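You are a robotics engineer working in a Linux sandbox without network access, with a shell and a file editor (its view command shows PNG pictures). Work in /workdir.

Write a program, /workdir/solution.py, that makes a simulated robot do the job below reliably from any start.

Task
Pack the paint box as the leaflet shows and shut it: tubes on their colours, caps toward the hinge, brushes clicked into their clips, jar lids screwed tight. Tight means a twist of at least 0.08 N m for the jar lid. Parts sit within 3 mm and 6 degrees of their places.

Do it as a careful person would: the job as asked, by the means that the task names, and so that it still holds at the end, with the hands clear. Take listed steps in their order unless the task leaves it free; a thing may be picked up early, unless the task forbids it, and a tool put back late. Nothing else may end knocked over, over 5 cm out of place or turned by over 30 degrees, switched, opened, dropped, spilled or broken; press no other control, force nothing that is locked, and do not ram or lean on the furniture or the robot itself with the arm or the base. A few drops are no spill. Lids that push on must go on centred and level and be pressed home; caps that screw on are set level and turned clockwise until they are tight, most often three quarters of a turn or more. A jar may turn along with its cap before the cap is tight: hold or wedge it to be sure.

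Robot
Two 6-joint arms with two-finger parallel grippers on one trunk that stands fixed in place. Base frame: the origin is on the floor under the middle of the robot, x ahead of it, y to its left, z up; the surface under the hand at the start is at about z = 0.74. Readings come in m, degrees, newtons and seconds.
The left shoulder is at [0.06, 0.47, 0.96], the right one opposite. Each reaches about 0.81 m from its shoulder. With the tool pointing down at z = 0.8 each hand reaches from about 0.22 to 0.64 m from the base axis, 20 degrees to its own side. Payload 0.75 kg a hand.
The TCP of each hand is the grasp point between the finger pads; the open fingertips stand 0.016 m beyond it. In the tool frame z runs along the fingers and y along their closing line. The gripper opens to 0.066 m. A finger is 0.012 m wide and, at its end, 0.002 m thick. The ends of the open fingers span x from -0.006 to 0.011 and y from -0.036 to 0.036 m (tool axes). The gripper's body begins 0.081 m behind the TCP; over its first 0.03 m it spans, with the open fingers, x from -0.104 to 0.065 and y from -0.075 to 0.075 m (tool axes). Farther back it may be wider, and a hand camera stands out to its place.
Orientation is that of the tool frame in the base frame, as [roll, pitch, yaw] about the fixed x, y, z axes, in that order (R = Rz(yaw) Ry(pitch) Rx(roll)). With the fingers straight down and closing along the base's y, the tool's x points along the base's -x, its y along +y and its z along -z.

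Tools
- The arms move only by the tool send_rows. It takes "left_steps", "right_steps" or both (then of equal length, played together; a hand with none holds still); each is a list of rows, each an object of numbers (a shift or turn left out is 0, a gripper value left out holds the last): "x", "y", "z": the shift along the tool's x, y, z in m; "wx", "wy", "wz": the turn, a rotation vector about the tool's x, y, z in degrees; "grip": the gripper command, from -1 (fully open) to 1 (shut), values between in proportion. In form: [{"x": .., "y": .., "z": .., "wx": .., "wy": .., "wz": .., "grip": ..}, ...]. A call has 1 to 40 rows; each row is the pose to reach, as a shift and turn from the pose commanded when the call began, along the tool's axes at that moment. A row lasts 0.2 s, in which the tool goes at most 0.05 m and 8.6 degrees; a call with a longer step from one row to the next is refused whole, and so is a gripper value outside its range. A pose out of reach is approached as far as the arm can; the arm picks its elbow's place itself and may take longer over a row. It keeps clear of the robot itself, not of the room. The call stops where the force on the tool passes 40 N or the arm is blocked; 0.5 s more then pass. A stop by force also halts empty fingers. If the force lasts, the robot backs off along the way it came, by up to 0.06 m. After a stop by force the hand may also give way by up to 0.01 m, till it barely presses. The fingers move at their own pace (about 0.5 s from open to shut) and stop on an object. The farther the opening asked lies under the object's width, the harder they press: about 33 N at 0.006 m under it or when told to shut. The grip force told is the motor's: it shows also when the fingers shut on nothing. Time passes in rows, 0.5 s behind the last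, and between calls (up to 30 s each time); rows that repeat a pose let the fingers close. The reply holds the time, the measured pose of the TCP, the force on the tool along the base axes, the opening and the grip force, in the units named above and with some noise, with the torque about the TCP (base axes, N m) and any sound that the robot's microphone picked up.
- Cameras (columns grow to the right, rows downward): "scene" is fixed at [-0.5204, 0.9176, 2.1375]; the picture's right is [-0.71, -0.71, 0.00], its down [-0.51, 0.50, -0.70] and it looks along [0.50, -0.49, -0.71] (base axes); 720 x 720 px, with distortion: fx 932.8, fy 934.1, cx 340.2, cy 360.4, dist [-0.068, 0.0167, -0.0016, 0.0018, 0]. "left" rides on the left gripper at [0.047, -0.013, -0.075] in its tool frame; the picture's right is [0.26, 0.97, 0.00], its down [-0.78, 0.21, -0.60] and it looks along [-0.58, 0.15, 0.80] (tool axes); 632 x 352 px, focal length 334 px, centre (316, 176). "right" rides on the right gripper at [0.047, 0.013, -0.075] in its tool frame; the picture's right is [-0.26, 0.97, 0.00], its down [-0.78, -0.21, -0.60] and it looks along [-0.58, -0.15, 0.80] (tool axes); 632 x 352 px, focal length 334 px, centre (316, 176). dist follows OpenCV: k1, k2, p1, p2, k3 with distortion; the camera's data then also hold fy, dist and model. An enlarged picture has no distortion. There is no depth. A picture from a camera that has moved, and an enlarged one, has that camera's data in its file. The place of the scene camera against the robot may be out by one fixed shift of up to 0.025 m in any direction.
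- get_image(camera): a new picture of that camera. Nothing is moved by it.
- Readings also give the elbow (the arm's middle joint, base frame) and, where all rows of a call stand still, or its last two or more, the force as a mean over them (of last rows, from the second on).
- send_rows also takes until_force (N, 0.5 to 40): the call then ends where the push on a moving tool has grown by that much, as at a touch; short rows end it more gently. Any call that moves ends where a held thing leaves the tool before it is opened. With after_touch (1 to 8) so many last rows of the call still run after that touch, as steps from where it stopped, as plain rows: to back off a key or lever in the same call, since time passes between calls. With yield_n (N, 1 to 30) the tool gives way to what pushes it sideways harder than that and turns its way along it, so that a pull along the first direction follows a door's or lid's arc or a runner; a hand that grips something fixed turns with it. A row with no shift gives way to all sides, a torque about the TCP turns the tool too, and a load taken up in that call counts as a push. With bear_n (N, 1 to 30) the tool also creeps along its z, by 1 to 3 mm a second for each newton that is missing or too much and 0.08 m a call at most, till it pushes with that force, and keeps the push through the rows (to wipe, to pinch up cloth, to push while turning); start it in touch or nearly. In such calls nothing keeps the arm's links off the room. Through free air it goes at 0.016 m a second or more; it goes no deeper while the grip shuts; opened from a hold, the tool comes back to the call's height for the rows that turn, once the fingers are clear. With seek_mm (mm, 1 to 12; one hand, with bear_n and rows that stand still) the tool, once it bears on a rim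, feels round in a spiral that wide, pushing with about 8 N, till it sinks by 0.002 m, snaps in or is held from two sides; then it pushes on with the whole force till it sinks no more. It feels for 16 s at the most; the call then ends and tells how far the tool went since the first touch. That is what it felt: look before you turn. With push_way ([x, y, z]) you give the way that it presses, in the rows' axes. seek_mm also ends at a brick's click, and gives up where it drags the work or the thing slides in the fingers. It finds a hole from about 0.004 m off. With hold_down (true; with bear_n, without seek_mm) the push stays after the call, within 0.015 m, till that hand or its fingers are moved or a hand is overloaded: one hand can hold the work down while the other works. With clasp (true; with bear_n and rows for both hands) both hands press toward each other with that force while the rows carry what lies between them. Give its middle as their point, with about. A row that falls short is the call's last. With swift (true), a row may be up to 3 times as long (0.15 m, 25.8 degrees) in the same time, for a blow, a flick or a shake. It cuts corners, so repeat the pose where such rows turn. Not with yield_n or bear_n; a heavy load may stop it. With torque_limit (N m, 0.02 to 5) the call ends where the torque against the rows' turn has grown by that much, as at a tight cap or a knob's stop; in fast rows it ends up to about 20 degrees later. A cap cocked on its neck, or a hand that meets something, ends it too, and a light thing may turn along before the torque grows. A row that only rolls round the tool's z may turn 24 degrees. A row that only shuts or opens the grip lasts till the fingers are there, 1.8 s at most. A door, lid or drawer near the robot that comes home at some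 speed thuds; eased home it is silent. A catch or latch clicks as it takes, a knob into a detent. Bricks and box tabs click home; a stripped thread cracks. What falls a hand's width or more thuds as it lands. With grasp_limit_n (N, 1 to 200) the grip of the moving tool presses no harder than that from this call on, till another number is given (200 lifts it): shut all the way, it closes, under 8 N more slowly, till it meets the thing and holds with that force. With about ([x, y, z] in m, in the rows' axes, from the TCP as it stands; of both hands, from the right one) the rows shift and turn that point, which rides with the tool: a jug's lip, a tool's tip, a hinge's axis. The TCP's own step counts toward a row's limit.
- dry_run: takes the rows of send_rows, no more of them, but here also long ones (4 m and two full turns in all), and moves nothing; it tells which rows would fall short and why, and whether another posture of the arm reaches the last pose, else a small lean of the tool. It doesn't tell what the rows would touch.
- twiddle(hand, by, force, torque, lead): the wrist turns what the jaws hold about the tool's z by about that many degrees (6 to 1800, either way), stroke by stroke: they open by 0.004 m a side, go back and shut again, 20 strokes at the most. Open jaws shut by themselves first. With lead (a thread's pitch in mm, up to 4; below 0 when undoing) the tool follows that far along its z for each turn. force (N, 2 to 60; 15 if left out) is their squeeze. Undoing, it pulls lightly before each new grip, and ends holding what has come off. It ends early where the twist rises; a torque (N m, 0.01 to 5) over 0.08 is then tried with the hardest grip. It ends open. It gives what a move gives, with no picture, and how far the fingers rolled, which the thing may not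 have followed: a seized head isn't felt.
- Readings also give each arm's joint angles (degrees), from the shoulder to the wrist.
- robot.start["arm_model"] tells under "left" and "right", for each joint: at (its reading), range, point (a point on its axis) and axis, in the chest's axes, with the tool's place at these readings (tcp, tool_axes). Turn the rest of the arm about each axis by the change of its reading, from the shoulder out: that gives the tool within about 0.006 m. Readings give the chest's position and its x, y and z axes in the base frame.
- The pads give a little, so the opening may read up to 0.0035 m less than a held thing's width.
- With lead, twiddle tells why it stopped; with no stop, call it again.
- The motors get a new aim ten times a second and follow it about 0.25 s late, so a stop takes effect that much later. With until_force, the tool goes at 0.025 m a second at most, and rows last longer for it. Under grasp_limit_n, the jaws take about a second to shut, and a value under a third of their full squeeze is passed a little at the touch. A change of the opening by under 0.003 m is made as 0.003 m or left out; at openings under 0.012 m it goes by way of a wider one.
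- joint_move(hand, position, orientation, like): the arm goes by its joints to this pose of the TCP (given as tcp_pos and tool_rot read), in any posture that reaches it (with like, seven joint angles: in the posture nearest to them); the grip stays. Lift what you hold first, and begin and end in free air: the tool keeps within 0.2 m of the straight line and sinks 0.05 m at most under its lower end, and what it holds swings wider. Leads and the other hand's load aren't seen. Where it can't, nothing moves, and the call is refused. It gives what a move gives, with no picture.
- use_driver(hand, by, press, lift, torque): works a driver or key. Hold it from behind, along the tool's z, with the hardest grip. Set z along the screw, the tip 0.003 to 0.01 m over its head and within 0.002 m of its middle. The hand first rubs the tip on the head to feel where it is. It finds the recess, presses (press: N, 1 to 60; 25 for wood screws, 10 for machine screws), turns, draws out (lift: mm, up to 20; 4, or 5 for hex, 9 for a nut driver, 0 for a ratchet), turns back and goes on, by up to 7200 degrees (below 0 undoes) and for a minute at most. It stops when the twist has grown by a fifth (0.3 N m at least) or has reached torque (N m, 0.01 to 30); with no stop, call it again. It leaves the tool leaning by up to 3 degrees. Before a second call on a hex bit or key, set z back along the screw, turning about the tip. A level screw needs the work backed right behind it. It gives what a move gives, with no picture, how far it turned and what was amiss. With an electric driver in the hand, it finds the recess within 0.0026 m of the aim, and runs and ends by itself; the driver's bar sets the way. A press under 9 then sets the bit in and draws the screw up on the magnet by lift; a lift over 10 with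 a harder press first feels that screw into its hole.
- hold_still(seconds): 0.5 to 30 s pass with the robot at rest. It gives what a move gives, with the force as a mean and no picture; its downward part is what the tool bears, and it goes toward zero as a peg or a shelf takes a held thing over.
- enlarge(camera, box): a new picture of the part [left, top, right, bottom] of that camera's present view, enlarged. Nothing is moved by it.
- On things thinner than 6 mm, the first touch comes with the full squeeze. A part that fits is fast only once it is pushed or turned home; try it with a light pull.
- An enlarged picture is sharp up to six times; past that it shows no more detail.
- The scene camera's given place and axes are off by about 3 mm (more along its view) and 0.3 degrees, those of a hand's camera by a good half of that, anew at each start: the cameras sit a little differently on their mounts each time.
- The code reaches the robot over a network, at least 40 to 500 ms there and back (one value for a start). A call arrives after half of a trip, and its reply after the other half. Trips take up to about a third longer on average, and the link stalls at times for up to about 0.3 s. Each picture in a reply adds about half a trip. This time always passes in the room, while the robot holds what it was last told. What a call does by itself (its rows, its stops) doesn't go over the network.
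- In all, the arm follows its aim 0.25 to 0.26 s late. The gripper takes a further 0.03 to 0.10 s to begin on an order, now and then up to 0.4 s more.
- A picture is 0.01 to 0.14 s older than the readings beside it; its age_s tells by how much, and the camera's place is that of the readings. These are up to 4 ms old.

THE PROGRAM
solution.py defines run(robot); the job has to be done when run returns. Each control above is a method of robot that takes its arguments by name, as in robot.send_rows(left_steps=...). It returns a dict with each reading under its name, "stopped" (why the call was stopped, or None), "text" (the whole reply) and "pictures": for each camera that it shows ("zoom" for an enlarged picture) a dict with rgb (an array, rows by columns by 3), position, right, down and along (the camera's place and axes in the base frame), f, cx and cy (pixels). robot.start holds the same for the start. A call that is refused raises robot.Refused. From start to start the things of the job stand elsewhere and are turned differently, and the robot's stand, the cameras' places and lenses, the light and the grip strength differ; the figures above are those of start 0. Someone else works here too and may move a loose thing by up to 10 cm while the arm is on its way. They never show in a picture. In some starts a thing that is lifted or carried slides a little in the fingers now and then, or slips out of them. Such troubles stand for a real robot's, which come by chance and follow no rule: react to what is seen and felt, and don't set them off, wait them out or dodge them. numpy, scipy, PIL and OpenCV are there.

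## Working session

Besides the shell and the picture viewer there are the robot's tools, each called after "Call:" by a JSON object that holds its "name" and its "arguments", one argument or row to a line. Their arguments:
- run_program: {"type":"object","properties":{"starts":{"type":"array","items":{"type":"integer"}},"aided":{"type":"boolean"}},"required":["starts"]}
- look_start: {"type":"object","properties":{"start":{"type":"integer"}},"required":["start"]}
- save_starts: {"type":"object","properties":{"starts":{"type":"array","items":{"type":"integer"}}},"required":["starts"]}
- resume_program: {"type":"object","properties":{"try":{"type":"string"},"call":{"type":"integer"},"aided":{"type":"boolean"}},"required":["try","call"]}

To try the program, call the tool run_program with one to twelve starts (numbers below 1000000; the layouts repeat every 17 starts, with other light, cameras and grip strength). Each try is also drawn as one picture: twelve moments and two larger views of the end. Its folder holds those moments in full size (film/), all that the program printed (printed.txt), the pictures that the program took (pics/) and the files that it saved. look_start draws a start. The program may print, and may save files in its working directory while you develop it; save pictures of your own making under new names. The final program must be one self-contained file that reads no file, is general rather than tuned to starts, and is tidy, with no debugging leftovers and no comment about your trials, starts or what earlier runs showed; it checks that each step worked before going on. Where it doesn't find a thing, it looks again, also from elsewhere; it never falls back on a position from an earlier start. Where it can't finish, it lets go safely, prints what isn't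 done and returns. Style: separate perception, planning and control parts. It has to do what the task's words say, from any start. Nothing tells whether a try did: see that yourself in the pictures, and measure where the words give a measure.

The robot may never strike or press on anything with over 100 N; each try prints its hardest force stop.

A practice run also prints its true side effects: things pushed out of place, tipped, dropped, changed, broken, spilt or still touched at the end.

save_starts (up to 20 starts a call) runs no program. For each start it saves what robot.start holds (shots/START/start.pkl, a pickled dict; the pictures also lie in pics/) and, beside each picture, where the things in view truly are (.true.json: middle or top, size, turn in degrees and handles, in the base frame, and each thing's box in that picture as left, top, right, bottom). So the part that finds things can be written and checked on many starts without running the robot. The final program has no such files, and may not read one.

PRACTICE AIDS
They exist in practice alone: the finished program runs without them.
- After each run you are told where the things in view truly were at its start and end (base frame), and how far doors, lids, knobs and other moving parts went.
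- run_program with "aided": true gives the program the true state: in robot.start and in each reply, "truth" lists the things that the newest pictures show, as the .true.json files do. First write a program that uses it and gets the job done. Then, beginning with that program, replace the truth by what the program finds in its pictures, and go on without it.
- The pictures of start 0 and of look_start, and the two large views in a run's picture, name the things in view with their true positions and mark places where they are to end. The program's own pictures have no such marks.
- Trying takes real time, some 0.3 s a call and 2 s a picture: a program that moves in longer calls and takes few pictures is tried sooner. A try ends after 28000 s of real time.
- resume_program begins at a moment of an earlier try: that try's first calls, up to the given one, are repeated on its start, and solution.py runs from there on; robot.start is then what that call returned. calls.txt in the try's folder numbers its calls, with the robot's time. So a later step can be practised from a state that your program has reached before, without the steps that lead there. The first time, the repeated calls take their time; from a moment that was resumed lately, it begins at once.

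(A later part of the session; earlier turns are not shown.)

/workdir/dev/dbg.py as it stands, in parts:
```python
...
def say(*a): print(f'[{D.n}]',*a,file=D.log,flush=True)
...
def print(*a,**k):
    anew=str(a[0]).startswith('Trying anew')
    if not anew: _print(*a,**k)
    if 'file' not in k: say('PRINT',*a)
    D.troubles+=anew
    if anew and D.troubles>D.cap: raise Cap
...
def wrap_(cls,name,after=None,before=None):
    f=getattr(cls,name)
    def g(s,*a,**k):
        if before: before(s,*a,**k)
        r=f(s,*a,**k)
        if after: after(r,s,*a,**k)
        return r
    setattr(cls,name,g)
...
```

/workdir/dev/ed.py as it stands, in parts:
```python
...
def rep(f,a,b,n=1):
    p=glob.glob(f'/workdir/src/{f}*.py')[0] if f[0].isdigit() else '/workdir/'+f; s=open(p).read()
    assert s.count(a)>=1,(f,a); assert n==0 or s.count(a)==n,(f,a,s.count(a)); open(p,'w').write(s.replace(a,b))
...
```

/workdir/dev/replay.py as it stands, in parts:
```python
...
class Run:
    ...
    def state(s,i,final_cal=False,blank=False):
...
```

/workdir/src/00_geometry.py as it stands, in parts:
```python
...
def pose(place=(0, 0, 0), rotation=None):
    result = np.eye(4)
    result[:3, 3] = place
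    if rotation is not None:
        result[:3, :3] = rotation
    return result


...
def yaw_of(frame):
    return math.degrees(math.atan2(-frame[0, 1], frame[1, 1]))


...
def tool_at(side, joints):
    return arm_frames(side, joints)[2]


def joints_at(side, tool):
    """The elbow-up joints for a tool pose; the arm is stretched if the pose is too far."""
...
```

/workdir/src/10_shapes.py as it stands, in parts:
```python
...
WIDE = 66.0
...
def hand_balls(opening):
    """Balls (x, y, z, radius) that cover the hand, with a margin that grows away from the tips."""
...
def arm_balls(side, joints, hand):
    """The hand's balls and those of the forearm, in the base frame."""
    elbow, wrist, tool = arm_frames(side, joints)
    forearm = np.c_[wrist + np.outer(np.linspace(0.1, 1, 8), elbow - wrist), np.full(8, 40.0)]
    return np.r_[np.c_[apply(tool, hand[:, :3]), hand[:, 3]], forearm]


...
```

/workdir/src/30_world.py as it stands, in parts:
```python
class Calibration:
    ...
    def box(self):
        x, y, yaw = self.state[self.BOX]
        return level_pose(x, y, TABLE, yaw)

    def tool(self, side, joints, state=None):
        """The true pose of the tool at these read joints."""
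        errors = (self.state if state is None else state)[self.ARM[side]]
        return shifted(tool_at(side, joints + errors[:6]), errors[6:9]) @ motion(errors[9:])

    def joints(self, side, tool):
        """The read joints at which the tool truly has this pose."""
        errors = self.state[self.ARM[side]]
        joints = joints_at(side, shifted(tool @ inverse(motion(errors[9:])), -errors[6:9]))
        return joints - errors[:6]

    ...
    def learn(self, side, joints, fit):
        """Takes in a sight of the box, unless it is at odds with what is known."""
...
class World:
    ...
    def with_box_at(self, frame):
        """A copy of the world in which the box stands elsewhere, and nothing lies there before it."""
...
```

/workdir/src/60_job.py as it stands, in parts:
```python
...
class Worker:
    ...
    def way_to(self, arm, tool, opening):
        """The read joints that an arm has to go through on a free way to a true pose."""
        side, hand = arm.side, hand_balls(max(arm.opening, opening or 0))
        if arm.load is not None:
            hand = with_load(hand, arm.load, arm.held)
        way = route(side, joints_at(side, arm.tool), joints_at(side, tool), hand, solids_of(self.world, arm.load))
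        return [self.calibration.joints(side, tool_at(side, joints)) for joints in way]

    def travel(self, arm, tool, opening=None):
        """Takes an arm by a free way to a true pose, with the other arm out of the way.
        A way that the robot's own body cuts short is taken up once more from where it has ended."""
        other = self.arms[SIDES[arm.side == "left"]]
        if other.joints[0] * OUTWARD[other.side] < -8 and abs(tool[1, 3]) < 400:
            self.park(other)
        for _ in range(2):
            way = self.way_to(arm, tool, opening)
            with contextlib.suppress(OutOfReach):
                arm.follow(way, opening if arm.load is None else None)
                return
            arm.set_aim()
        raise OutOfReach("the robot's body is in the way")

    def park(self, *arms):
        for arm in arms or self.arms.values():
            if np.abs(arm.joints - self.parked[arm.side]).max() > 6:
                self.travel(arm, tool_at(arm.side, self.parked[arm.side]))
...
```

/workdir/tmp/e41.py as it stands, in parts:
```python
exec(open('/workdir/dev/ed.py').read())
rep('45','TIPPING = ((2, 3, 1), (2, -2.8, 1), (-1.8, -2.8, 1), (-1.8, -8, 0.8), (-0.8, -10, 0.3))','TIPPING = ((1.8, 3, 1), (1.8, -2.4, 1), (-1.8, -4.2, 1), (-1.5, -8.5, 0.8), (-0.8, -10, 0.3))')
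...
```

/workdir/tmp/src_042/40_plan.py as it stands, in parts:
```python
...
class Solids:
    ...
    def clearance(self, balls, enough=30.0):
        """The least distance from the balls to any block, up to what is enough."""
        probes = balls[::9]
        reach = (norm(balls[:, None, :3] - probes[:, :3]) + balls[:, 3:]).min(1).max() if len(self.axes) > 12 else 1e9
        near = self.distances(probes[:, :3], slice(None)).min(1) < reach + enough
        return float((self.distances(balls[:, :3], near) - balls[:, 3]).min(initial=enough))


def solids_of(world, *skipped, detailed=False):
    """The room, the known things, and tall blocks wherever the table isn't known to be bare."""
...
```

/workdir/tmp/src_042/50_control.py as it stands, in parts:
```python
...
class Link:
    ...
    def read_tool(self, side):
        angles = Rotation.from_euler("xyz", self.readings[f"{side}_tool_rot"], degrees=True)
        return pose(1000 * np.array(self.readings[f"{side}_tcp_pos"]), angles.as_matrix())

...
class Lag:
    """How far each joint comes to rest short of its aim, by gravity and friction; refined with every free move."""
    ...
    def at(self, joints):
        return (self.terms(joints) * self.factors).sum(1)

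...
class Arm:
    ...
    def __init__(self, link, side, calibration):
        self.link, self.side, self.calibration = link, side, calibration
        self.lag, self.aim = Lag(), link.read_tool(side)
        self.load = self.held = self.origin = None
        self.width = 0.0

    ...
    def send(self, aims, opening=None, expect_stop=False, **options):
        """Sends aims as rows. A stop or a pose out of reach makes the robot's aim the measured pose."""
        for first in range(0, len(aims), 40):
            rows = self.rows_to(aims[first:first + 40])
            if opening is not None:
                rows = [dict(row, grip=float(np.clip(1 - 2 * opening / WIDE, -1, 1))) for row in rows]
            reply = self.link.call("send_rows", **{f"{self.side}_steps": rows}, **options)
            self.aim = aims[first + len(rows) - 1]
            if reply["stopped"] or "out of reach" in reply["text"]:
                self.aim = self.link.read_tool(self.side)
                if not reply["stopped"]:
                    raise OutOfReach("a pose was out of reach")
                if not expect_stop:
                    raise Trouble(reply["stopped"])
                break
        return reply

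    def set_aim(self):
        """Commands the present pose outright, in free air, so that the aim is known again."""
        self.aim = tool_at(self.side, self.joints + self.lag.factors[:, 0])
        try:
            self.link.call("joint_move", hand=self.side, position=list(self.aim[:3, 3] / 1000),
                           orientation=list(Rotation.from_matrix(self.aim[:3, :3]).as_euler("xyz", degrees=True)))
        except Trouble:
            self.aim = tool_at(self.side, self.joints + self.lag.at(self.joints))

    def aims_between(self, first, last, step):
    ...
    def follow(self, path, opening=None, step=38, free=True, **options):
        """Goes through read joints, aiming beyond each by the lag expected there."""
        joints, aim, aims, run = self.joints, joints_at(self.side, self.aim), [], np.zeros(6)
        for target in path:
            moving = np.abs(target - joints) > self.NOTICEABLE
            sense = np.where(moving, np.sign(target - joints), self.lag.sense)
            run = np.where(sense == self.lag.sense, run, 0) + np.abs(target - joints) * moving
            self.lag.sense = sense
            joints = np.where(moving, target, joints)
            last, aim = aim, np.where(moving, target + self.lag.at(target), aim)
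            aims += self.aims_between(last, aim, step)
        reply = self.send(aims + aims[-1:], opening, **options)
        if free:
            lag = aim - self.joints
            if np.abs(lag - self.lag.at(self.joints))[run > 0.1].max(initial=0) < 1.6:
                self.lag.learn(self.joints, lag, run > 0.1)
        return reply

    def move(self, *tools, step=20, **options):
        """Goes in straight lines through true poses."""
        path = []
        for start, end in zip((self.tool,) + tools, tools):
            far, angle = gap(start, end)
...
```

```bash
cd /workdir && python3 - <<'E'
exec(open('dev/ed.py').read())
rep('50','''        self.lag, self.aim = Lag(), link.read_tool(side)
''','''        self.lag, self.aim, self.knows_aim = Lag(), link.read_tool(side), False
''')
rep('50','''A stop or a pose out of reach makes the robot's aim the measured pose."""''','''After a stop or a pose out of reach, the aim is only roughly the measured pose."""''')
rep('50','''                self.aim = self.link.read_tool(self.side)
                if not reply''','''                self.aim, self.knows_aim = self.link.read_tool(self.side), False
                if not reply''')
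rep('50','''        self.aim = tool_at(self.side, self.joints + self.lag.factors[:, 0])
        try:''','''        self.aim, self.knows_aim = tool_at(self.side, self.joints + self.lag.factors[:, 0]), True
        try:''')
rep('50','''            self.aim = tool_at(self.side, self.joints + self.lag.at(self.joints))
''','''            self.aim, self.knows_aim = tool_at(self.side, self.joints + self.lag.at(self.joints)), False
''')
rep('50','''        if free:
            lag = aim - self.joints
            if np.abs(lag - self.lag.at(self.joints))[run > 0.1].max(initial=0) < 1.6:
                self.lag.learn(self.joints, lag, run > 0.1)
        return reply
''','''        lag = aim - self.joints
        if free and np.abs(lag - self.lag.at(self.joints))[run > 0.1].max(initial=0) < 1.6:
            self.lag.learn(self.joints, lag, run > 0.1)
        return reply

    def is_astray(self):
        """Whether the arm, in free air, rests farther from its aim than its lag accounts for."""
        return np.abs(joints_at(self.side, self.aim) - self.joints - self.lag.at(self.joints)).max() > 1.4
''')
rep('60','''        for _ in range(2):
            way = self.way_to(arm, tool, opening)
            with contextlib.suppress(OutOfReach):
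                arm.follow(way, opening if arm.load is None else None)
                return
            arm.set_aim()
''','''        for _ in range(2):
            if not arm.knows_aim:
                arm.set_aim()
            way = self.way_to(arm, tool, opening)
            with contextlib.suppress(OutOfReach):
                arm.follow(way, opening if arm.load is None else None)
                if arm.is_astray():
                    arm.lag = Lag()
                    arm.set_aim()
                return
''')
E
cat >> dev/dbg.py <<'E'
wrap_(Arm,'is_astray',lambda r,s:r and say('PRINT astray',joints_at(s.side,s.aim)-s.joints-s.lag.at(s.joints)))
E
grep -l "leant\|hardest press" runs/0[34]*/log.txt | tr '\n' ' '; grep -h "leant\|hardest press" runs/04*/log.txt | cut -c1-200; dev/seg.sh 043_start59 150 175 200 | grep -v settled;  python3 dev/pics.py 043_start59 164 166 168 170 2>&1 | tail -3; sed -n '/^def handy_x/,/^def plan_screwing/p' src/45_ways.py
```

```text
runs/043_start59/log.txt [167]    ! send_rows ['the left forearm leant on something, up to 40 N', 'hardest press of base, trunk or arm so far: 35 N', 'stopped in row 10 (left hand): the arm was blocked; the commanded pose is 
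[169]    ! send_rows ['the left forearm leant on something, up to 17 N', 'hardest press of base, trunk or arm so far: 35 N']
[170]    ! send_rows ['the left forearm leant on something, up to 9 N', 'hardest press of base, trunk or arm so far: 35 N']
[171]    ! joint_move ['hardest press of base, trunk or arm so far: 35 N']
[172]    ! joint_move ['hardest press of base, trunk or arm so far: 35 N']
[174]    ! send_rows ['hardest press of base, trunk or arm so far: 35 N']
[175]    ! send_rows ['hardest press of base, trunk or arm so far: 35 N']
[178]    ! send_rows ['hardest press of base, trunk or arm so far: 35 N']
[179]    ! send_rows ['hardest press of base, trunk or arm so far: 35 N']
[180]    ! send_rows ['hardest press of base, trunk or arm so far: 35 N']
[183]    ! send_rows ['hardest press of base, trunk or arm so far: 35 N']
[184]    ! send_rows ['hardest press of base, trunk or arm so far: 35 N']
[185]    ! send_rows ['hardest press of base, trunk or arm so far: 35 N']
[187]    ! send_rows ['hardest press of base, trunk or arm so far: 35 N']
[189]    ! send_rows ['hardest press of base, trunk or arm so far: 35 N']
[191]    ! send_rows ['hardest press of base, trunk or arm so far: 35 N']
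[193]    ! send_rows ['hardest press of base, trunk or arm so far: 35 N']
[195]    ! send_rows ['hardest press of base, trunk or arm so far: 35 N']
[197]    ! send_rows ['hardest press of base, trunk or arm so far: 35 N']
[199]    ! send_rows ['hardest press of base, trunk or arm so far: 35 N']
[200]    ! send_rows ['hardest press of base, trunk or arm so far: 35 N']
[201]    ! send_rows ['hardest press of base, trunk or arm so far: 35 N']
[203]    ! send_rows ['hardest press of base, trunk or arm so far: 35 N']
[205]    ! send_rows ['hardest press of base, trunk or arm so far: 35 N']
[206]    ! send_rows ['hardest press of base, trunk or arm so far: 35 N']
[209]    ! send_rows ['hardest press of base, trunk or arm so far: 35 N']
[210]    ! send_rows ['hardest press of base, trunk or arm so far: 35 N']
[211]    ! send_rows ['hardest press of base, trunk or arm so far: 35 N']
[214]    ! send_rows ['hardest press of base, trunk or arm so far: 35 N']
[215]    ! send_rows ['hardest press of base, trunk or arm so far: 35 N']
[216]    ! send_rows ['hardest press of base, trunk or arm so far: 35 N']
[217]    ! send_rows ['hardest press of base, trunk or arm so far: 35 N']
[218]    ! send_rows ['hardest press of base, trunk or arm so far: 35 N']
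[220]    ! send_rows ['hardest press of base, trunk or arm so far: 35 N']
[222]    ! send_rows ['hardest press of base, trunk or arm so far: 35 N']
[224]    ! send_rows ['hardest press of base, trunk or arm so far: 35 N']
[226]    ! send_rows ['hardest press of base, trunk or arm so far: 35 N']
[228]    ! send_rows ['hardest press of base, trunk or arm so far: 35 N']
[230]    ! send_rows ['hardest press of base, trunk or arm so far: 35 N']
[232]    ! send_rows ['hardest press of base, trunk or arm so far: 35 N']
[233]    ! send_rows ['hardest press of base, trunk or arm so far: 35 N']
[234]    ! send_rows ['hardest press of base, trunk or arm so far: 35 N']
[236]    ! send_rows ['hardest press of base, trunk or arm so far: 35 N']
[238]    ! send_rows ['hardest press of base, trunk or arm so far: 35 N']
[240]    ! send_rows ['hardest press of base, trunk or arm so far: 35 N']
[242]    ! send_rows ['hardest press of base, trunk or arm so far: 35 N']
[243]    ! send_rows ['hardest press of base, trunk or arm so far: 35 N']
[244]    ! send_rows ['hardest press of base, trunk or arm so far: 35 N']
[245]    ! send_rows ['hardest press of base, trunk or arm so far: 35 N']
[246]    ! send_rows ['hardest press of base, trunk or arm so far: 35 N']
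[248]    ! send_rows ['hardest press of base, trunk or arm so far: 35 N']
[249]    ! send_rows ['hardest press of base, trunk or arm so far: 35 N']
[250]    ! send_rows ['hardest press of base, trunk or arm so far: 35 N']
[252]    ! send_rows ['hardest press of base, trunk or arm so far: 35 N']
[253]    ! send_rows ['hardest press of base, trunk or arm so far: 35 N']
[255]    ! send_rows ['hardest press of base, trunk or arm so far: 35 N']
[257]    ! send_rows ['hardest press of base, trunk or arm so far: 35 N']
[259]    ! send_rows ['hardest press of base, trunk or arm so far: 35 N']
[260]    ! send_rows ['hardest press of base, trunk or arm so far: 35 N']
[261]    ! send_rows ['hardest press of base, trunk or arm so far: 35 N']
[262]    ! send_rows ['hardest press of base, trunk or arm so far: 35 N']
[263]    ! send_rows ['hardest press of base, trunk or arm so far: 35 N']
[264]    ! send_rows ['hardest press of base, trunk or arm so far: 35 N']
[267]    ! send_rows ['hardest press of base, trunk or arm so far: 35 N']
[268]    ! send_rows ['hardest press of base, trunk or arm so far: 35 N']
[269]    ! send_rows ['hardest press of base, trunk or arm so far: 35 N']
[271]    ! send_rows ['hardest press of base, trunk or arm so far: 35 N']
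[272]    ! send_rows ['hardest press of base, trunk or arm so far: 35 N']
[273]    ! send_rows ['hardest press of base, trunk or arm so far: 35 N']
[274]    ! send_rows ['hardest press of base, trunk or arm so far: 35 N']
[275]    ! send_rows ['hardest press of base, trunk or arm so far: 35 N']
[276]    ! send_rows ['hardest press of base, trunk or arm so far: 35 N']
[277]    ! send_rows ['hardest press of base, trunk or arm so far: 35 N']
[279]    ! send_rows ['hardest press of base, trunk or arm so far: 35 N']
[280]    ! send_rows ['hardest press of base, trunk or arm so far: 35 N']
[282]    ! send_rows ['hardest press of base, trunk or arm so far: 35 N']
[284]    ! send_rows ['hardest press of base, trunk or arm so far: 35 N']
[286]    ! send_rows ['hardest press of base, trunk or arm so far: 35 N']
[288]    ! send_rows ['hardest press of base, trunk or arm so far: 35 N']
[289]    ! send_rows ['hardest press of base, trunk or arm so far: 35 N']
[290]    ! send_rows ['hardest press of base, trunk or arm so far: 35 N']
[292]    ! send_rows ['hardest press of base, trunk or arm so far: 35 N']
[293]    ! send_rows ['hardest press of base, trunk or arm so far: 35 N']
[294]    ! send_rows ['hardest press of base, trunk or arm so far: 35 N']
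[295]    ! send_rows ['hardest press of base, trunk or arm so far: 35 N']
[296]    ! send_rows ['hardest press of base, trunk or arm so far: 35 N']
[297]    ! send_rows ['hardest press of base, trunk or arm so far: 35 N']
[298]    ! send_rows ['hardest press of base, trunk or arm so far: 35 N']
[301]    ! send_rows ['hardest press of base, trunk or arm so far: 35 N']
[302]    ! send_rows ['hardest press of base, trunk or arm so far: 35 N']
[303]    ! send_rows ['hardest press of base, trunk or arm so far: 35 N']
[305]    ! send_rows ['hardest press of base, trunk or arm so far: 35 N']
[306]    ! send_rows ['hardest press of base, trunk or arm so far: 35 N']
[307]    ! send_rows ['hardest press of base, trunk or arm so far: 35 N']
[309]    ! send_rows ['hardest press of base, trunk or arm so far: 35 N']
[310]    ! send_rows ['hardest press of base, trunk or arm so far: 35 N']
[312]    ! send_rows ['hardest press of base, trunk or arm so far: 35 N']
[314]    ! send_rows ['hardest press of base, trunk or arm so far: 35 N']
[315]    ! send_rows ['hardest press of base, trunk or arm so far: 35 N']
[317]    ! send_rows ['hardest press of base, trunk or arm so far: 35 N']
[318]    ! send_rows ['hardest press of base, trunk or arm so far: 35 N']
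[319]    ! send_rows ['hardest press of base, trunk or arm so far: 35 N']
[320]    ! send_rows ['hardest press of base, trunk or arm so far: 35 N']
[321]    ! send_rows ['hardest press of base, trunk or arm so far: 35 N']
[322]    ! send_rows ['hardest press of base, trunk or arm so far: 35 N']
[325]    ! send_rows ['hardest press of base, trunk or arm so far: 35 N']
[326]    ! send_rows ['hardest press of base, trunk or arm so far: 35 N']
[327]    ! send_rows ['hardest press of base, trunk or arm so far: 35 N']
[329]    ! send_rows ['hardest press of base, trunk or arm so far: 35 N']
[330]    ! send_rows ['hardest press of base, trunk or arm so far: 35 N']
[331]    ! send_rows ['hardest press of base, trunk or arm so far: 35 N']
[332]    ! send_rows ['hardest press of base, trunk or arm so far: 35 N']
[334]    ! send_rows ['hardest press of base, trunk or arm so far: 35 N']
[335]    ! send_rows ['hardest press of base, trunk or arm so far: 35 N']
[337]    ! send_rows ['hardest press of base, trunk or arm so far: 35 N']
[339]    ! send_rows ['hardest press of base, trunk or arm so far: 35 N']
[340]    ! send_rows ['hardest press of base, trunk or arm so far: 35 N']
[342]    ! send_rows ['hardest press of base, trunk or arm so far: 35 N']
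[343]    ! send_rows ['hardest press of base, trunk or arm so far: 35 N']
[344]    ! send_rows ['hardest press of base, trunk or arm so far: 35 N']
[345]    ! send_rows ['hardest press of base, trunk or arm so far: 35 N']
[346]    ! send_rows ['hardest press of base, trunk or arm so far: 35 N']
[349]    ! send_rows ['hardest press of base, trunk or arm so far: 35 N']
[350]    ! send_rows ['hardest press of base, trunk or arm so far: 35 N']
[351]    ! send_rows ['hardest press of base, trunk or arm so far: 35 N']
[353]    ! send_rows ['hardest press of base, trunk or arm so far: 35 N']
[354]    ! send_rows ['hardest press of base, trunk or arm so far: 35 N']
[355]    ! send_rows ['hardest press of base, trunk or arm so far: 35 N']
[356]    ! send_rows ['hardest press of base, trunk or arm so far: 35 N']
[357]    ! send_rows ['hardest press of base, trunk or arm so far: 35 N']
[359]    ! send_rows ['hardest press of base, trunk or arm so far: 35 N']
[360]    ! send_rows ['hardest press of base, trunk or arm so far: 35 N']
[362]    ! send_rows ['hardest press of base, trunk or arm so far: 35 N']
[364]    ! send_rows ['hardest press of base, trunk or arm so far: 35 N']
[365]    ! send_rows ['hardest press of base, trunk or arm so far: 35 N']
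[367]    ! send_rows ['hardest press of base, trunk or arm so far: 35 N']
[368]    ! send_rows ['hardest press of base, trunk or arm so far: 35 N']
[369]    ! send_rows ['hardest press of base, trunk or arm so far: 35 N']
[370]    ! send_rows ['hardest press of base, trunk or arm so far: 35 N']
[373]    ! send_rows ['hardest press of base, trunk or arm so far: 35 N']
[374]    ! send_rows ['hardest press of base, trunk or arm so far: 35 N']
[376]    ! send_rows ['hardest press of base, trunk or arm so far: 35 N']
[377]    ! send_rows ['hardest press of base, trunk or arm so far: 35 N']
[378]    ! send_rows ['hardest press of base, trunk or arm so far: 35 N']
[379]    ! send_rows ['hardest press of base, trunk or arm so far: 35 N']
[380]    ! send_rows ['hardest press of base, trunk or arm so far: 35 N']
[382]    ! send_rows ['hardest press of base, trunk or arm so far: 35 N']
[383]    ! send_rows ['hardest press of base, trunk or arm so far: 35 N']
[384]    ! send_rows ['hardest press of base, trunk or arm so far: 35 N']
[385]    ! send_rows ['hardest press of base, trunk or arm so far: 35 N']
[386]    ! send_rows ['hardest press of base, trunk or arm so far: 35 N']
[387]    ! send_rows ['hardest press of base, trunk or arm so far: 35 N']
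[389]    ! send_rows ['hardest press of base, trunk or arm so far: 35 N']
[390]    ! send_rows ['hardest press of base, trunk or arm so far: 35 N']
[392]    ! send_rows ['hardest press of base, trunk or arm so far: 35 N']
[394]    ! send_rows ['hardest press of base, trunk or arm so far: 35 N']
[395]    ! send_rows ['hardest press of base, trunk or arm so far: 35 N']
[397]    ! send_rows ['hardest press of base, trunk or arm so far: 35 N']
[398]    ! send_rows ['hardest press of base, trunk or arm so far: 35 N']
[399]    ! send_rows ['hardest press of base, trunk or arm so far: 35 N']
[400]    ! send_rows ['hardest press of base, trunk or arm so far: 35 N']
[401]    ! send_rows ['hardest press of base, trunk or arm so far: 35 N']
[404]    ! send_rows ['hardest press of base, trunk or arm so far: 35 N']
[406]    ! send_rows ['hardest press of base, trunk or arm so far: 35 N']
[407]    ! send_rows ['hardest press of base, trunk or arm so far: 35 N']
[408]    ! send_rows ['hardest press of base, trunk or arm so far: 35 N']
[409]    ! send_rows ['hardest press of base, trunk or arm so far: 35 N']
[410]    ! send_rows ['hardest press of base, trunk or arm so far: 35 N']
[411]    ! send_rows ['hardest press of base, trunk or arm so far: 35 N']
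[413]    ! send_rows ['hardest press of base, trunk or arm so far: 35 N']
[414]    ! send_rows ['hardest press of base, trunk or arm so far: 35 N']
[416]    ! send_rows ['hardest press of base, trunk or arm so far: 35 N']
[418]    ! send_rows ['hardest press of base, trunk or arm so far: 35 N']
[419]    ! send_rows ['hardest press of base, trunk or arm so far: 35 N']
[420]    ! send_rows ['hardest press of base, trunk or arm so far: 35 N']
[422]    ! send_rows ['hardest press of base, trunk or arm so far: 35 N']
[423]    ! send_rows ['hardest press of base, trunk or arm so far: 35 N']
[424]    ! send_rows ['hardest press of base, trunk or arm so far: 35 N']
[425]    ! send_rows ['hardest press of base, trunk or arm so far: 35 N']
[426]    ! send_rows ['hardest press of base, trunk or arm so far: 35 N']
[429]    ! send_rows ['hardest press of base, trunk or arm so far: 35 N']
[430]    ! send_rows ['hardest press of base, trunk or arm so far: 35 N']
[432]    ! send_rows ['hardest press of base, trunk or arm so far: 35 N']
[433]    ! send_rows ['hardest press of base, trunk or arm so far: 35 N']
[434]    ! send_rows ['hardest press of base, trunk or arm so far: 35 N']
[435]    ! send_rows ['hardest press of base, trunk or arm so far: 35 N']
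[436]    ! send_rows ['hardest press of base, trunk or arm so far: 35 N']
[437]    ! send_rows ['hardest press of base, trunk or arm so far: 35 N']
[439]    ! send_rows ['hardest press of base, trunk or arm so far: 35 N']
[440]    ! send_rows ['hardest press of base, trunk or arm so far: 35 N']
[442]    ! send_rows ['hardest press of base, trunk or arm so far: 35 N']
[443]    ! send_rows ['hardest press of base, trunk or arm so far: 35 N']
[445]    ! send_rows ['hardest press of base, trunk or arm so far: 35 N']
[446]    ! send_rows ['hardest press of base, trunk or arm so far: 35 N']
[448]    ! send_rows ['hardest press of base, trunk or arm so far: 35 N']
[449]    ! send_rows ['hardest press of base, trunk or arm so far: 35 N']
[450]    ! send_rows ['hardest press of base, trunk or arm so far: 35 N']
[451]    ! send_rows ['hardest press of base, trunk or arm so far: 35 N']
[452]    ! send_rows ['hardest press of base, trunk or arm so far: 35 N']
[453]    ! send_rows ['hardest press of base, trunk or arm so far: 35 N']
< truncated lines 201-581 >
...! send_rows ['hardest press of base, trunk or arm so far: 35 N']
[936]    ! send_rows ['hardest press of base, trunk or arm so far: 35 N']
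[937]    ! send_rows ['hardest press of base, trunk or arm so far: 35 N']
[938]    ! send_rows ['hardest press of base, trunk or arm so far: 35 N']
[939]    ! send_rows ['hardest press of base, trunk or arm so far: 35 N']
[940]    ! send_rows ['hardest press of base, trunk or arm so far: 35 N']
[941]    ! send_rows ['hardest press of base, trunk or arm so far: 35 N']
[942]    ! send_rows ['hardest press of base, trunk or arm so far: 35 N']
[943]    ! send_rows ['hardest press of base, trunk or arm so far: 35 N']
[944]    ! send_rows ['hardest press of base, trunk or arm so far: 35 N']
[945]    ! send_rows ['hardest press of base, trunk or arm so far: 35 N']
[946]    ! send_rows ['hardest press of base, trunk or arm so far: 35 N']
[947]    ! send_rows ['heard: thud', 'hardest press of base, trunk or arm so far: 35 N']
[948]    ! send_rows ['hardest press of base, trunk or arm so far: 35 N']
[949]    ! send_rows ['hardest press of base, trunk or arm so far: 35 N']
[950]    ! send_rows ['hardest press of base, trunk or arm so far: 35 N']
[951]    ! send_rows ['hardest press of base, trunk or arm so far: 35 N']
[954]    ! send_rows ['hardest press of base, trunk or arm so far: 35 N']
[955]    ! send_rows ['hardest press of base, trunk or arm so far: 35 N']
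[956]    ! send_rows ['hardest press of base, trunk or arm so far: 35 N']
[957]    ! send_rows ['hardest press of base, trunk or arm so far: 35 N']
[958]    ! send_rows ['hardest press of base, trunk or arm so far: 35 N']
[959]    ! send_rows ['hardest press of base, trunk or arm so far: 35 N']
[960]    ! send_rows ['hardest press of base, trunk or arm so far: 35 N']
[961]    ! send_rows ['hardest press of base, trunk or arm so far: 35 N']
[962]    ! send_rows ['hardest press of base, trunk or arm so far: 35 N']
[963]    ! send_rows ['hardest press of base, trunk or arm so far: 35 N']
[964]    ! send_rows ['hardest press of base, trunk or arm so far: 35 N']
[150] boxfit None 0.95 529 [ 0.1 -0.4 0.4 -0.6 -0.5 0.4] err [3.5 8.3 0.4 0.1]
[150] dragged [460.4 64.3] 5
[152] boxfit right 0.99 791 [ 0.4 -0. 0.8 -0. -0.2 1.4] err [3.7 8.7 0.8 1.1]
[152] drag left [-144. -71.3 24.2] 12 [447. 40.] -90
[156] boxfit None 0.96 601 [-0.2 -0.2 0.3 -0.6 -0.5 -0.8] err [3.6 8.2 0.3 0.2]
[157] boxfit left 0.99 492 [-1.9 -4.1 1.4 -0.6 -0.5 0. ] err [2.4 4.1 1.4 1. ]
[159] boxfit None 0.89 609 [ 2.6 -0.3 0.5 0.3 -0.5 -1.1] err [3.9 8.6 0.5 0.2]
[160] boxfit left 0.99 344 [-0.5 -0.3 0.4 -0.3 -0.2 -0.1] err [0.8 8.2 0.4 1.2]
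[162] grip 0.0 -> 7.7
[164] boxfit None 0.96 603 [-6.6 12.1 0.2 -0.6 -0.6 3.9] err [1.8 8.1 0.2 0.3]
[164] box moved [464.9 58.7]
[166] boxfit None 0.23 562 [-6.1 8.3 -0. -0.3 -0.1 3. ] err [ 13.2 -11.1 -0. -7.4]
[166] boxfit None 0.96 600 [ 2.9 -5.1 0.1 -0.3 -0.3 -1.5] err [1.8 7.8 0.1 0.1]
[166] boxfit None 0.95 602 [-0. 0.1 0.2 -0. -0.1 0. ] err [1.7 7.9 0.3 0.1]
[166] box moved [471.6 57.1]
[167] ! send_rows ['the left forearm leant on something, up to 40 N', 'hardest press of base, trunk or arm so far: 35 N', 'stopped in row 10 (left hand): the arm was blocked; the commanded pose is now
[168] boxfit None 0.24 529 [-9.7 5.9 -0. 0. 0.1 6.1] err [ 19.6 -17.9 -8. -7.5]
[168] boxfit None 0.75 565 [-2.3 -1.7 0.9 -1.2 0. 1.1] err [ 3.9 4.3 -7.1 -0.5]
[168] boxfit None 0.77 578 [-0. 0.4 0.8 -0.2 -0. 0. ] err [ 3.7 4.7 -6.3 -0.5]
[168] box moved [494.3 51.4]
[168] PRINT Trying anew: a pose lies outside the arm's range.
[168] recover n.py", line 2576, in bring_box self.drag(way) ~~~~~~~~~^^^^^ File "solution.py", line 3004, in g r=f(s,*a,**k) File "solution.py", line 2621, in drag arm.move(tool, step=10, free=False) 
[169] ! send_rows ['the left forearm leant on something, up to 17 N', 'hardest press of base, trunk or arm so far: 35 N']
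[169] grip 26.5 -> 26.6
[170] ! send_rows ['the left forearm leant on something, up to 9 N', 'hardest press of base, trunk or arm so far: 35 N']
[171] ! joint_move ['hardest press of base, trunk or arm so far: 35 N']
[172] ! joint_move ['hardest press of base, trunk or arm so far: 35 N']
[173] boxfit None 0.96 610 [ 0.4 2. 0.3 -0. -0.1 0.8] err [1.2 8.6 0.3 0.3]
[173] ===== pack white tube 2 t=356 real=537
[173] drag right [-92. -65. 10.5] 4 [502. 20.] -25
[174] ! send_rows ['hardest press of base, trunk or arm so far: 35 N']
[175] ! send_rows ['hardest press of base, trunk or arm so far: 35 N']
def handy_x(world):
    return max(355.0, world.edge + 100) + np.array([0.0, 15.0])


def jar_reach(box):
    """How far the right arm has to reach for the farther jar."""
    return max(norm(apply(box, (x, y, 0))[:2] - SHOULDER["right"][:2]) for x, y, _ in POCKETS[:2])


def footing(world, box):
    """How far the box's nearest foot stands from the table's edge, on which it would catch."""
    return apply(box, grid((-113, 113), (-76, 76), (0,)))[:, 0].min() - world.edge


def is_handy(world):
    (near, far), box = handy_x(world), world.box.pose
    return (near - 14 < box[0, 3] < far + 12 and HANDY_Y[0] - 10 < box[1, 3] < HANDY_Y[-1] + 10
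            and abs(wrap(yaw_of(box) - HANDY_YAW)) < 6 and jar_reach(box) < 580)


def box_path(corners):
    """Poses of the box, a small step apart, through (x, y, yaw) corners."""
    path = [corners[0]]
    for start, end in itertools.pairwise(np.array(corners)):
        count = math.ceil(max(norm((end - start)[:2]) / 35, abs(end[2] - start[2]) / 18))
        path += list(np.linspace(start, end, count + 1)[1:])
    return [level_pose(x, y, TABLE, yaw) for x, y, yaw in path]


def box_corners(world):
    """The corners of paths that bring the box to hand: straight, or with a turn on the spot on the way."""
    start = (*world.box.pose[:2, 3], yaw_of(world.box.pose))
    short = wrap(HANDY_YAW - start[2])
    pivots = [start[:2]] + list(itertools.product(handy_x(world)[0] + np.arange(35, 180, 35), range(-60, 190, 40)))
    for x, y, angle in itertools.product(handy_x(world), HANDY_Y, {short, short - math.copysign(360, short)}):
        end = (x, y, start[2] + angle)
        if jar_reach(level_pose(*end[:2], TABLE, HANDY_YAW)) <= 565 and abs(angle) < 230:
            yield from [[start, end]] * (abs(angle) < 100)
            yield from ([start, (*pivot, start[2]), (*pivot, end[2]), end] for pivot in pivots)


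def uncovering_corners(world, part):
    """The corners of straight paths at whose end the box is clear of a part."""
    start = np.r_[world.box.pose[:2, 3], yaw_of(world.box.pose)]
    for end in start + grid((0, 40, 80), range(-210, 301, 30), both_ways(25, 50, 80)):
        box = level_pose(*end[:2], TABLE, end[2])
        if any(end != start) and not is_behind_cover(box, part.pose[:3, 3]) and distance_from_box(part, [box]) > 25:
            yield [start, end]


def is_behind_cover(box, points, half_width=200):
    x, y, _ = apply(inverse(box), points).T
    return (np.abs(x) < half_width) & (0 < y) & (y < 320)


def distance_from_box(part, box_poses):
    corners = apply(part.pose, part.shape.corners)[:, :2]
    return min(footprint_distance(SWEPT, frame, corners).min() for frame in box_poses)


@dataclass
class BoxPath:
    """Poses of the box, how many of them it can go through now, and the parts to be moved out of their way first."""
    cost: float
    poses: list
    usable: int
    in_way: list


def box_paths(world, corners):
    """Those of the box's paths through these corners that touch nothing but loose parts, the best first.
    A part behind the open lid is hard to take, so it is better left till the box has been turned."""
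    def spots(thing, *counts):
        return apply(thing.pose, thing.shape.half * grid(*(np.linspace(-1, 1, n) for n in counts), (0,)))[:, :2]

    lying = [thing for thing in world.known() if thing.in_box is None]
    loose = [thing for thing in lying if thing.kind not in ("rest", "brush")]
    fixed = np.concatenate([spots(thing, 7, 7) for thing in lying if thing not in loose] + [np.full((1, 2), 1e4)])
    tall = np.r_[CELLS[world.clutter & ~ndimage.binary_erosion(world.clutter)][::3],
                 grid((165,), np.arange(-400, 400, 20))]
    probes = np.array([spots(part, 2, 3) for part in loose]).reshape(-1, 6, 2)
    middles = np.array([part.pose[:3, 3] for part in loose]).reshape(-1, 3)
    hidden = is_behind_cover(world.box.pose, middles)
    known, paths = {}, []

    def room(frame):
        key = frame.round(3).tobytes()
        if key not in known:
            least = min(footprint_distance(SWEPT, frame, fixed).min(), footprint_distance(OPEN_BOX, frame, tall).min())
            known[key] = np.r_[min(least, footing(world, frame)), footprint_distance(SWEPT, frame, probes).min(1)]
        return known[key]

    for poses in map(box_path, corners):
        rooms = np.array([room(frame) for frame in poses])
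        if (rooms[:, 0] < np.minimum(20, rooms[0, 0] - 3 + 4 * np.arange(len(poses)))).any():
            continue
        touched = rooms[:, 1:] < np.minimum(rooms[0, 1:] - 2, 18)
        turned = np.array([abs(wrap(yaw_of(frame) - HANDY_YAW)) < 40 for frame in poses])
        later = hidden & ~touched[~turned].any(0) & ~turned[0]
        usable = np.r_[touched[:, later].any(1), True].argmax()
        in_way = touched[:usable].any(0)
        cost = len(poses) + 3 * touched.any(0).sum() + 25 * (in_way & hidden).sum()
        cost += ((2 + 7 * hidden) * (is_behind_cover(poses[-1], middles, 178) & ~touched.any(0))).sum()
        cost += ((poses[-1][1, 3] - 35) / 22) ** 2 + np.maximum(45 - rooms[1:, 0], 0).mean() / 2
        paths.append(BoxPath(cost, poses, usable, list(itertools.compress(loose, in_way))))
    return sorted(paths, key=lambda path: path.cost)


@functools.cache
def box_grasps():
    """Holds on the box: across the two dividers of a slot, or on a wall."""
    spots = [((x, y, 14), 3.5, 90, 36, abs(x - 7) / 50 + abs(y + 16) / 50) for x in SLOT_X[1:6] for y in (-16, -65)]
    spots += [((-144, y, 29), 5, 90, 8, 5) for y in (0, -70, 60)]
    spots += [((144, y, 29), 4, 90, 8, 5) for y in (-20, -75, 50)]
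    spots += [((x, -106.5, 29), 3, 0, 8, 5) for x in (-90, 0, 90)]
    return [Grasp(tool_on(point, depth, yaw + flip, pitch), width, width + 15, cost + (pitch / 20) ** 2)
            for point, depth, yaw, width, cost in spots for flip in (0, 180) for pitch in both_ways(15, 30, 42)]


def plan_drag(world, covered, setbacks):
    """How to move the box next, to hand or off a part that it covers: a way whose goal is as much of a path as
    its hold is good for, the whole path, and the parts that lie on it. Holds that have failed are put last."""
    solids, verdicts = {}, {}

    def holds_on(side, grasp, before, frame):
        """The hand leads the box in a turn, as the pads give way."""
        place = frame.round(2).tobytes()
        key = (side, id(grasp), before.round(2).tobytes(), place)
        if place not in solids:
            solids[place] = solids_of(world.with_box_at(frame), detailed=True)
        if key not in verdicts:
            lead = np.clip(2 * wrap(yaw_of(frame) - yaw_of(before)), -28, 28)
            tool, tips = frame @ grasp.tool, apply(frame @ grasp.tool, PAD)
            tools = (before @ grasp.tool, tool, level_pose(*tips, lead) @ pose(-tips) @ tool)
            verdicts[key] = keeps_up(side, tools, solids[place])
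        return verdicts[key]

    now, holds, caught = solids_of(world, detailed=True), [], footing(world, world.box.pose) < 0
    for side, grasp in itertools.product(SIDES, box_grasps()):
        tool = world.box.pose @ grasp.tool
        cost = grasp.cost + strain(side, (backed(tool, BACK), tool), hand_balls(grasp.opening), now) / 3
        if cost < math.inf and keeps_up(side, (tool, tool), now) and apply(tool, PAD)[0] > 275:
            holds.append((cost + caught * tool[0, 3] / 10 + 4 * setbacks[side, grasp], side, grasp))
    if covered is None:
        paths = box_paths(world, box_corners(world))
    else:
        paths = box_paths(world, uncovering_corners(world, covered))[:60]
        paths = list(itertools.islice((path for path in paths if can_take(world, covered, path.poses[-1])), 16))
    least, best = math.inf, None
    for path, (more, side, grasp) in itertools.product(paths[:8] + paths[8:200:8], sorted(holds, key=first_of)):
        count, cost = 1, path.cost + more
        while cost < least and count < path.usable and holds_on(side, grasp, *path.poses[count - 1:count + 1]):
            count += 1
        cost += 5 * (count < len(path.poses)) + 0.6 * (len(path.poses) - count)
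        if count >= min(3, len(path.poses)) and cost < least:
            least, best = cost, (Way(world.box, side, grasp, path.poses[1:count]), path)
    if best is None:
        raise Trouble("there is no way to move the box")
    way, path = best
    return way, path.poses, path.in_way or cut_off(world, path.poses[-1])


def keeps_up(side, tools, solids):
    """Whether the arm can go on through these poses with room to spare above the fingers."""
    joints = np.array([joints_at(side, tool) for tool in tools])
    if min(map(joint_room, joints[1:])) < 3 or np.abs(np.diff(joints, axis=0)).max() > 60 or tools[-1][0, 3] < 275:
        return False
    upper = hand_balls(WIDE)[hand_balls(WIDE)[:, 2] < -45]
    return all(solids.clearance(arm_balls(side, each, upper), 15.0) >= 15 for each in joints[1:])


# A pocket has less play than the arm's scatter, so a tin or jar goes in by one corner, which is then led along the
# walls. Each step has how far that corner stays off its place, its height over the rim, and a share of the tilt.
TIPPING = ((1.8, 3, 1), (1.8, -2.4, 1), (-1.8, -4.2, 1), (-1.5, -8.5, 0.8), (-0.8, -10, 0.3))


def plan_tipping(world, side, thing, held, tool):
    """The tool's poses that bring a held thing into the pocket where this pose seats it, by the best corner.
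    One toward the shoulder is the worst: that joint would have to turn back against its friction."""
    half, solids, options = thing.shape.half, solids_of(world, thing, detailed=True), []
    for sx, sy in itertools.product((-1, 1), (-1, 1)):
        corner, tilt = half * (sx, sy, -1), np.degrees(2.5 * np.array([-sy / half[1], sx / half[0], 0]))
        tools = [tool @ held @ pose(corner + (-sx * off, -sy * off, POCKET_TOP - FLOOR + height), turn(share * tilt))
                 @ pose(-corner) @ inverse(held) for off, height, share in TIPPING]
        cost = strain(side, tools[2:], hand_balls(2 * abs(held[1, :3]) @ half), solids, 9)
        inward = unit((tool @ held)[:2, :2] @ (sx, sy)) @ unit((SHOULDER[side] - tool[:3, 3])[:2])
        options.append((cost + angle_between(tools[0][:3, 2], -Z) / 10 + 16 * max(inward, 0) ** 2, tools))
    cost, tools = min(options, key=first_of)
    if cost == math.inf:
        raise Trouble(f"the arm can't tilt the {thing}")
    return tools


FIRST_SPIN, LAST_SPIN = -158.0, 154.0


def plan_screwing(world, lid):
```

View /workdir/tmp/a.png

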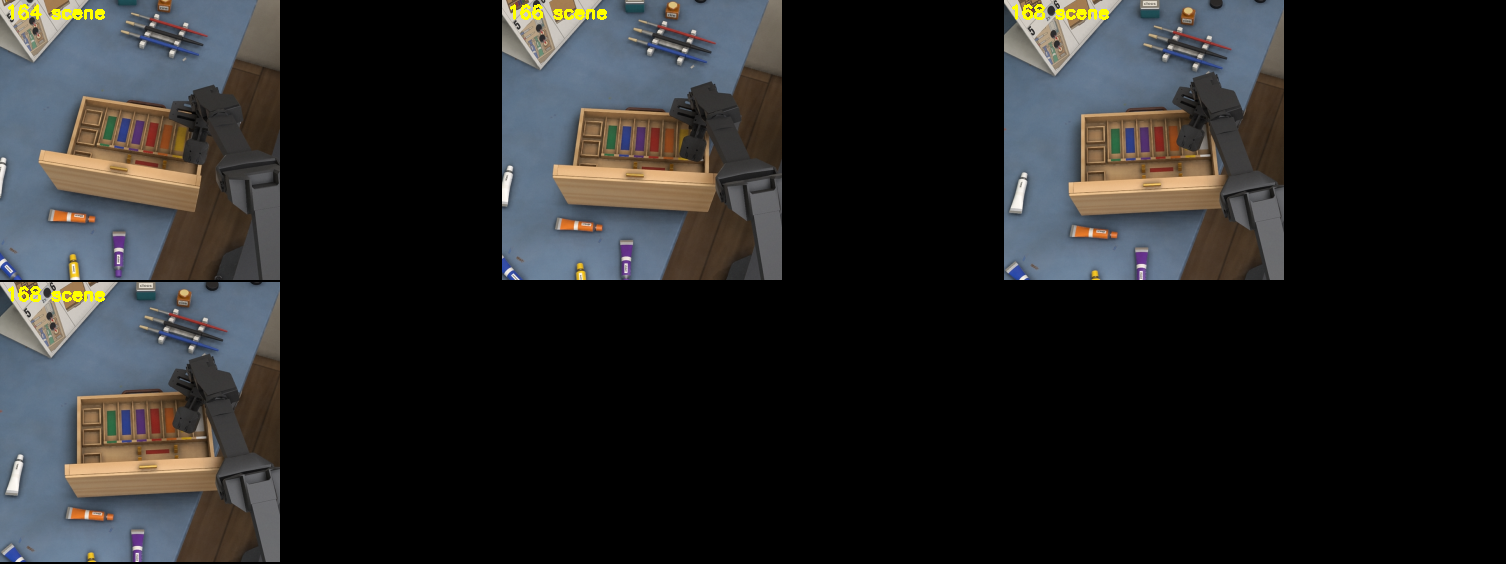

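```bash
cd /workdir && sed -i "s/'time',\"left j\",\"right j\",\"stops so\"))/'time',\"left j\",\"right j\",\"stops so\",\"hardest press\"))/" dev/dbg.py && dev/mk.sh && cat > dev/t45.py <<'E'
exec(open('/workdir/dev/replay.py').read())
R=Run('043_start59')
for i,sn in enumerate(R.snaps):
    if 158<=sn['n']<=168:
        sn,w,e=R.state(i); j=e.link.joints('left'); tool=w.calibration.tool('left',j); j=joints_at('left',tool)
        t=[x for x in sn['truth'] if x['name']=='paint box'][0]
        B=w.box.pose if i+1>=len(R.snaps) else R.snaps[i+1]['things'][0][0]
        s=solids_of(w.with_box_at(B),detailed=True); b=arm_balls('left',j,hand_balls(WIDE)[hand_balls(WIDE)[:,2]<-45])
        print(sn['n'],B[:2,3].round(),round(yaw_of(B)),t['centre'],t['yaw'],t.get('tilt'),j.round(),[round(s.clearance(x[None],99.)) for x in b[-8:]],round(s.clearance(b[:-8],99.)))
E
python3 dev/t45.py; sed -n '/^class Solids/,/^def with_load/p' src/40_plan.py; grep -n "UPPER_ARM\|FOREARM" src/00*.py | head
```

```text
159 [458.  64.] 6 [0.458, 0.045, 0.758] 5.0 1 [ -59.   40.   81.   -9.   46. -150.] [99, 89, 75, 73, 83, 99, 99, 99] 48
160 [458.  64.] 6 [0.458, 0.045, 0.758] 5.0 1 [ -59.   40.   81.   -9.   46. -150.] [99, 89, 75, 73, 83, 99, 99, 99] 48
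164 [465.  59.] 10 [0.465, 0.04, 0.758] 10.0 1 [ -59.   49.   70.   -9.   49. -149.] [99, 88, 64, 48, 48, 64, 89, 99] 51
166 [472.  57.] 17 [0.473, 0.039, 0.758] 17.0 0 [ -57.   55.   56.  -11.   57. -145.] [99, 87, 58, 30, 18, 28, 52, 80] 46
168 [494.  51.] 24 [0.495, 0.037, 0.766] 24.0 4 [ -55.   66.   32.  -10.   71. -139.] [99, 86, 51, 16, -15, -10, 12, 46] 54
class Solids:
    """Blocks that the arm has to keep clear of."""

    def __init__(self):
        self.axes, self.middles, self.halves = np.zeros((0, 3, 3)), np.zeros((0, 3)), np.zeros((0, 3))

    def add(self, frame, bounds):
        bounds = np.asarray(bounds, float).reshape(-1, 2, 3)
        self.axes = np.r_[self.axes, np.tile(frame[:3, :3], (len(bounds), 1, 1))]
        self.middles = np.r_[self.middles, apply(frame, bounds.mean(1))]
        self.halves = np.r_[self.halves, (bounds[:, 1] - bounds[:, 0]) / 2]
        return self

    def distances(self, points, which):
        beyond = np.abs((points[None] - self.middles[which, None]) @ self.axes[which]) - self.halves[which, None]
        return norm(np.maximum(beyond, 0)) + np.minimum(beyond.max(2), 0)

    def clearance(self, balls, enough=30.0):
        """The least distance from the balls to any block, up to what is enough."""
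        probes = balls[::9]
        reach = (norm(balls[:, None, :3] - probes[:, :3]) + balls[:, 3:]).min(1).max() if len(self.axes) > 12 else 1e9
        near = self.distances(probes[:, :3], slice(None)).min(1) < reach + enough
        return float((self.distances(balls[:, :3], near) - balls[:, 3]).min(initial=enough))


def solids_of(world, *skipped, detailed=False):
    """The room, the known things, and tall blocks wherever the table isn't known to be bare."""
    table, stand = ((-500, -1200, 0), (1500, 1200, TABLE)), ((-500, -700, 0), (165, 700, TABLE + 40))
    beyond = [((-500, low, 0), (1500, low + 400, 2000)) for low in (-1180, 800)]
    solids = Solids().add(np.eye(4), [table, stand, ((world.edge + 690, -900, 0), (1500, 900, 2000))] + beyond)
    for shape, frame in world.bodies(*skipped):
        whole = (shape.bounds[:, 0].min(0), shape.bounds[:, 1].max(0))
        solids.add(frame, shape.bounds[:len(BOX_SOLID)] if detailed or shape is COVER else whole)
    tiles = world.clutter[:160].reshape(32, 5, 72, 5).mean((1, 3)) > 0.3
    for row, filled in enumerate(tiles):
        for first, last in np.flatnonzero(np.diff(np.r_[0, filled, 0])).reshape(-1, 2):
            low, high = CELLS[5 * row, 5 * first] - 2, CELLS[5 * row + 4, 5 * last - 1] + 2
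            solids.add(np.eye(4), ((*low, TABLE), (*high, TABLE + TALL)))
    return solids


def with_load(hand, thing, held):
148:UPPER_ARM = np.array([60.0, 0.0, 300.0])
149:FOREARM = 300.0
160:    elbow = SHOULDER[side] + upper @ UPPER_ARM
161:    wrist = elbow + fore[:, 2] * FOREARM
172:    upper, offset = norm(UPPER_ARM), math.atan2(UPPER_ARM[0], UPPER_ARM[2])
173:    cosine = (wrist @ wrist - upper ** 2 - FOREARM ** 2) / (2 * upper * FOREARM)
176:    lean -= math.atan2(FOREARM * math.sin(bend), upper + FOREARM * math.cos(bend))
```

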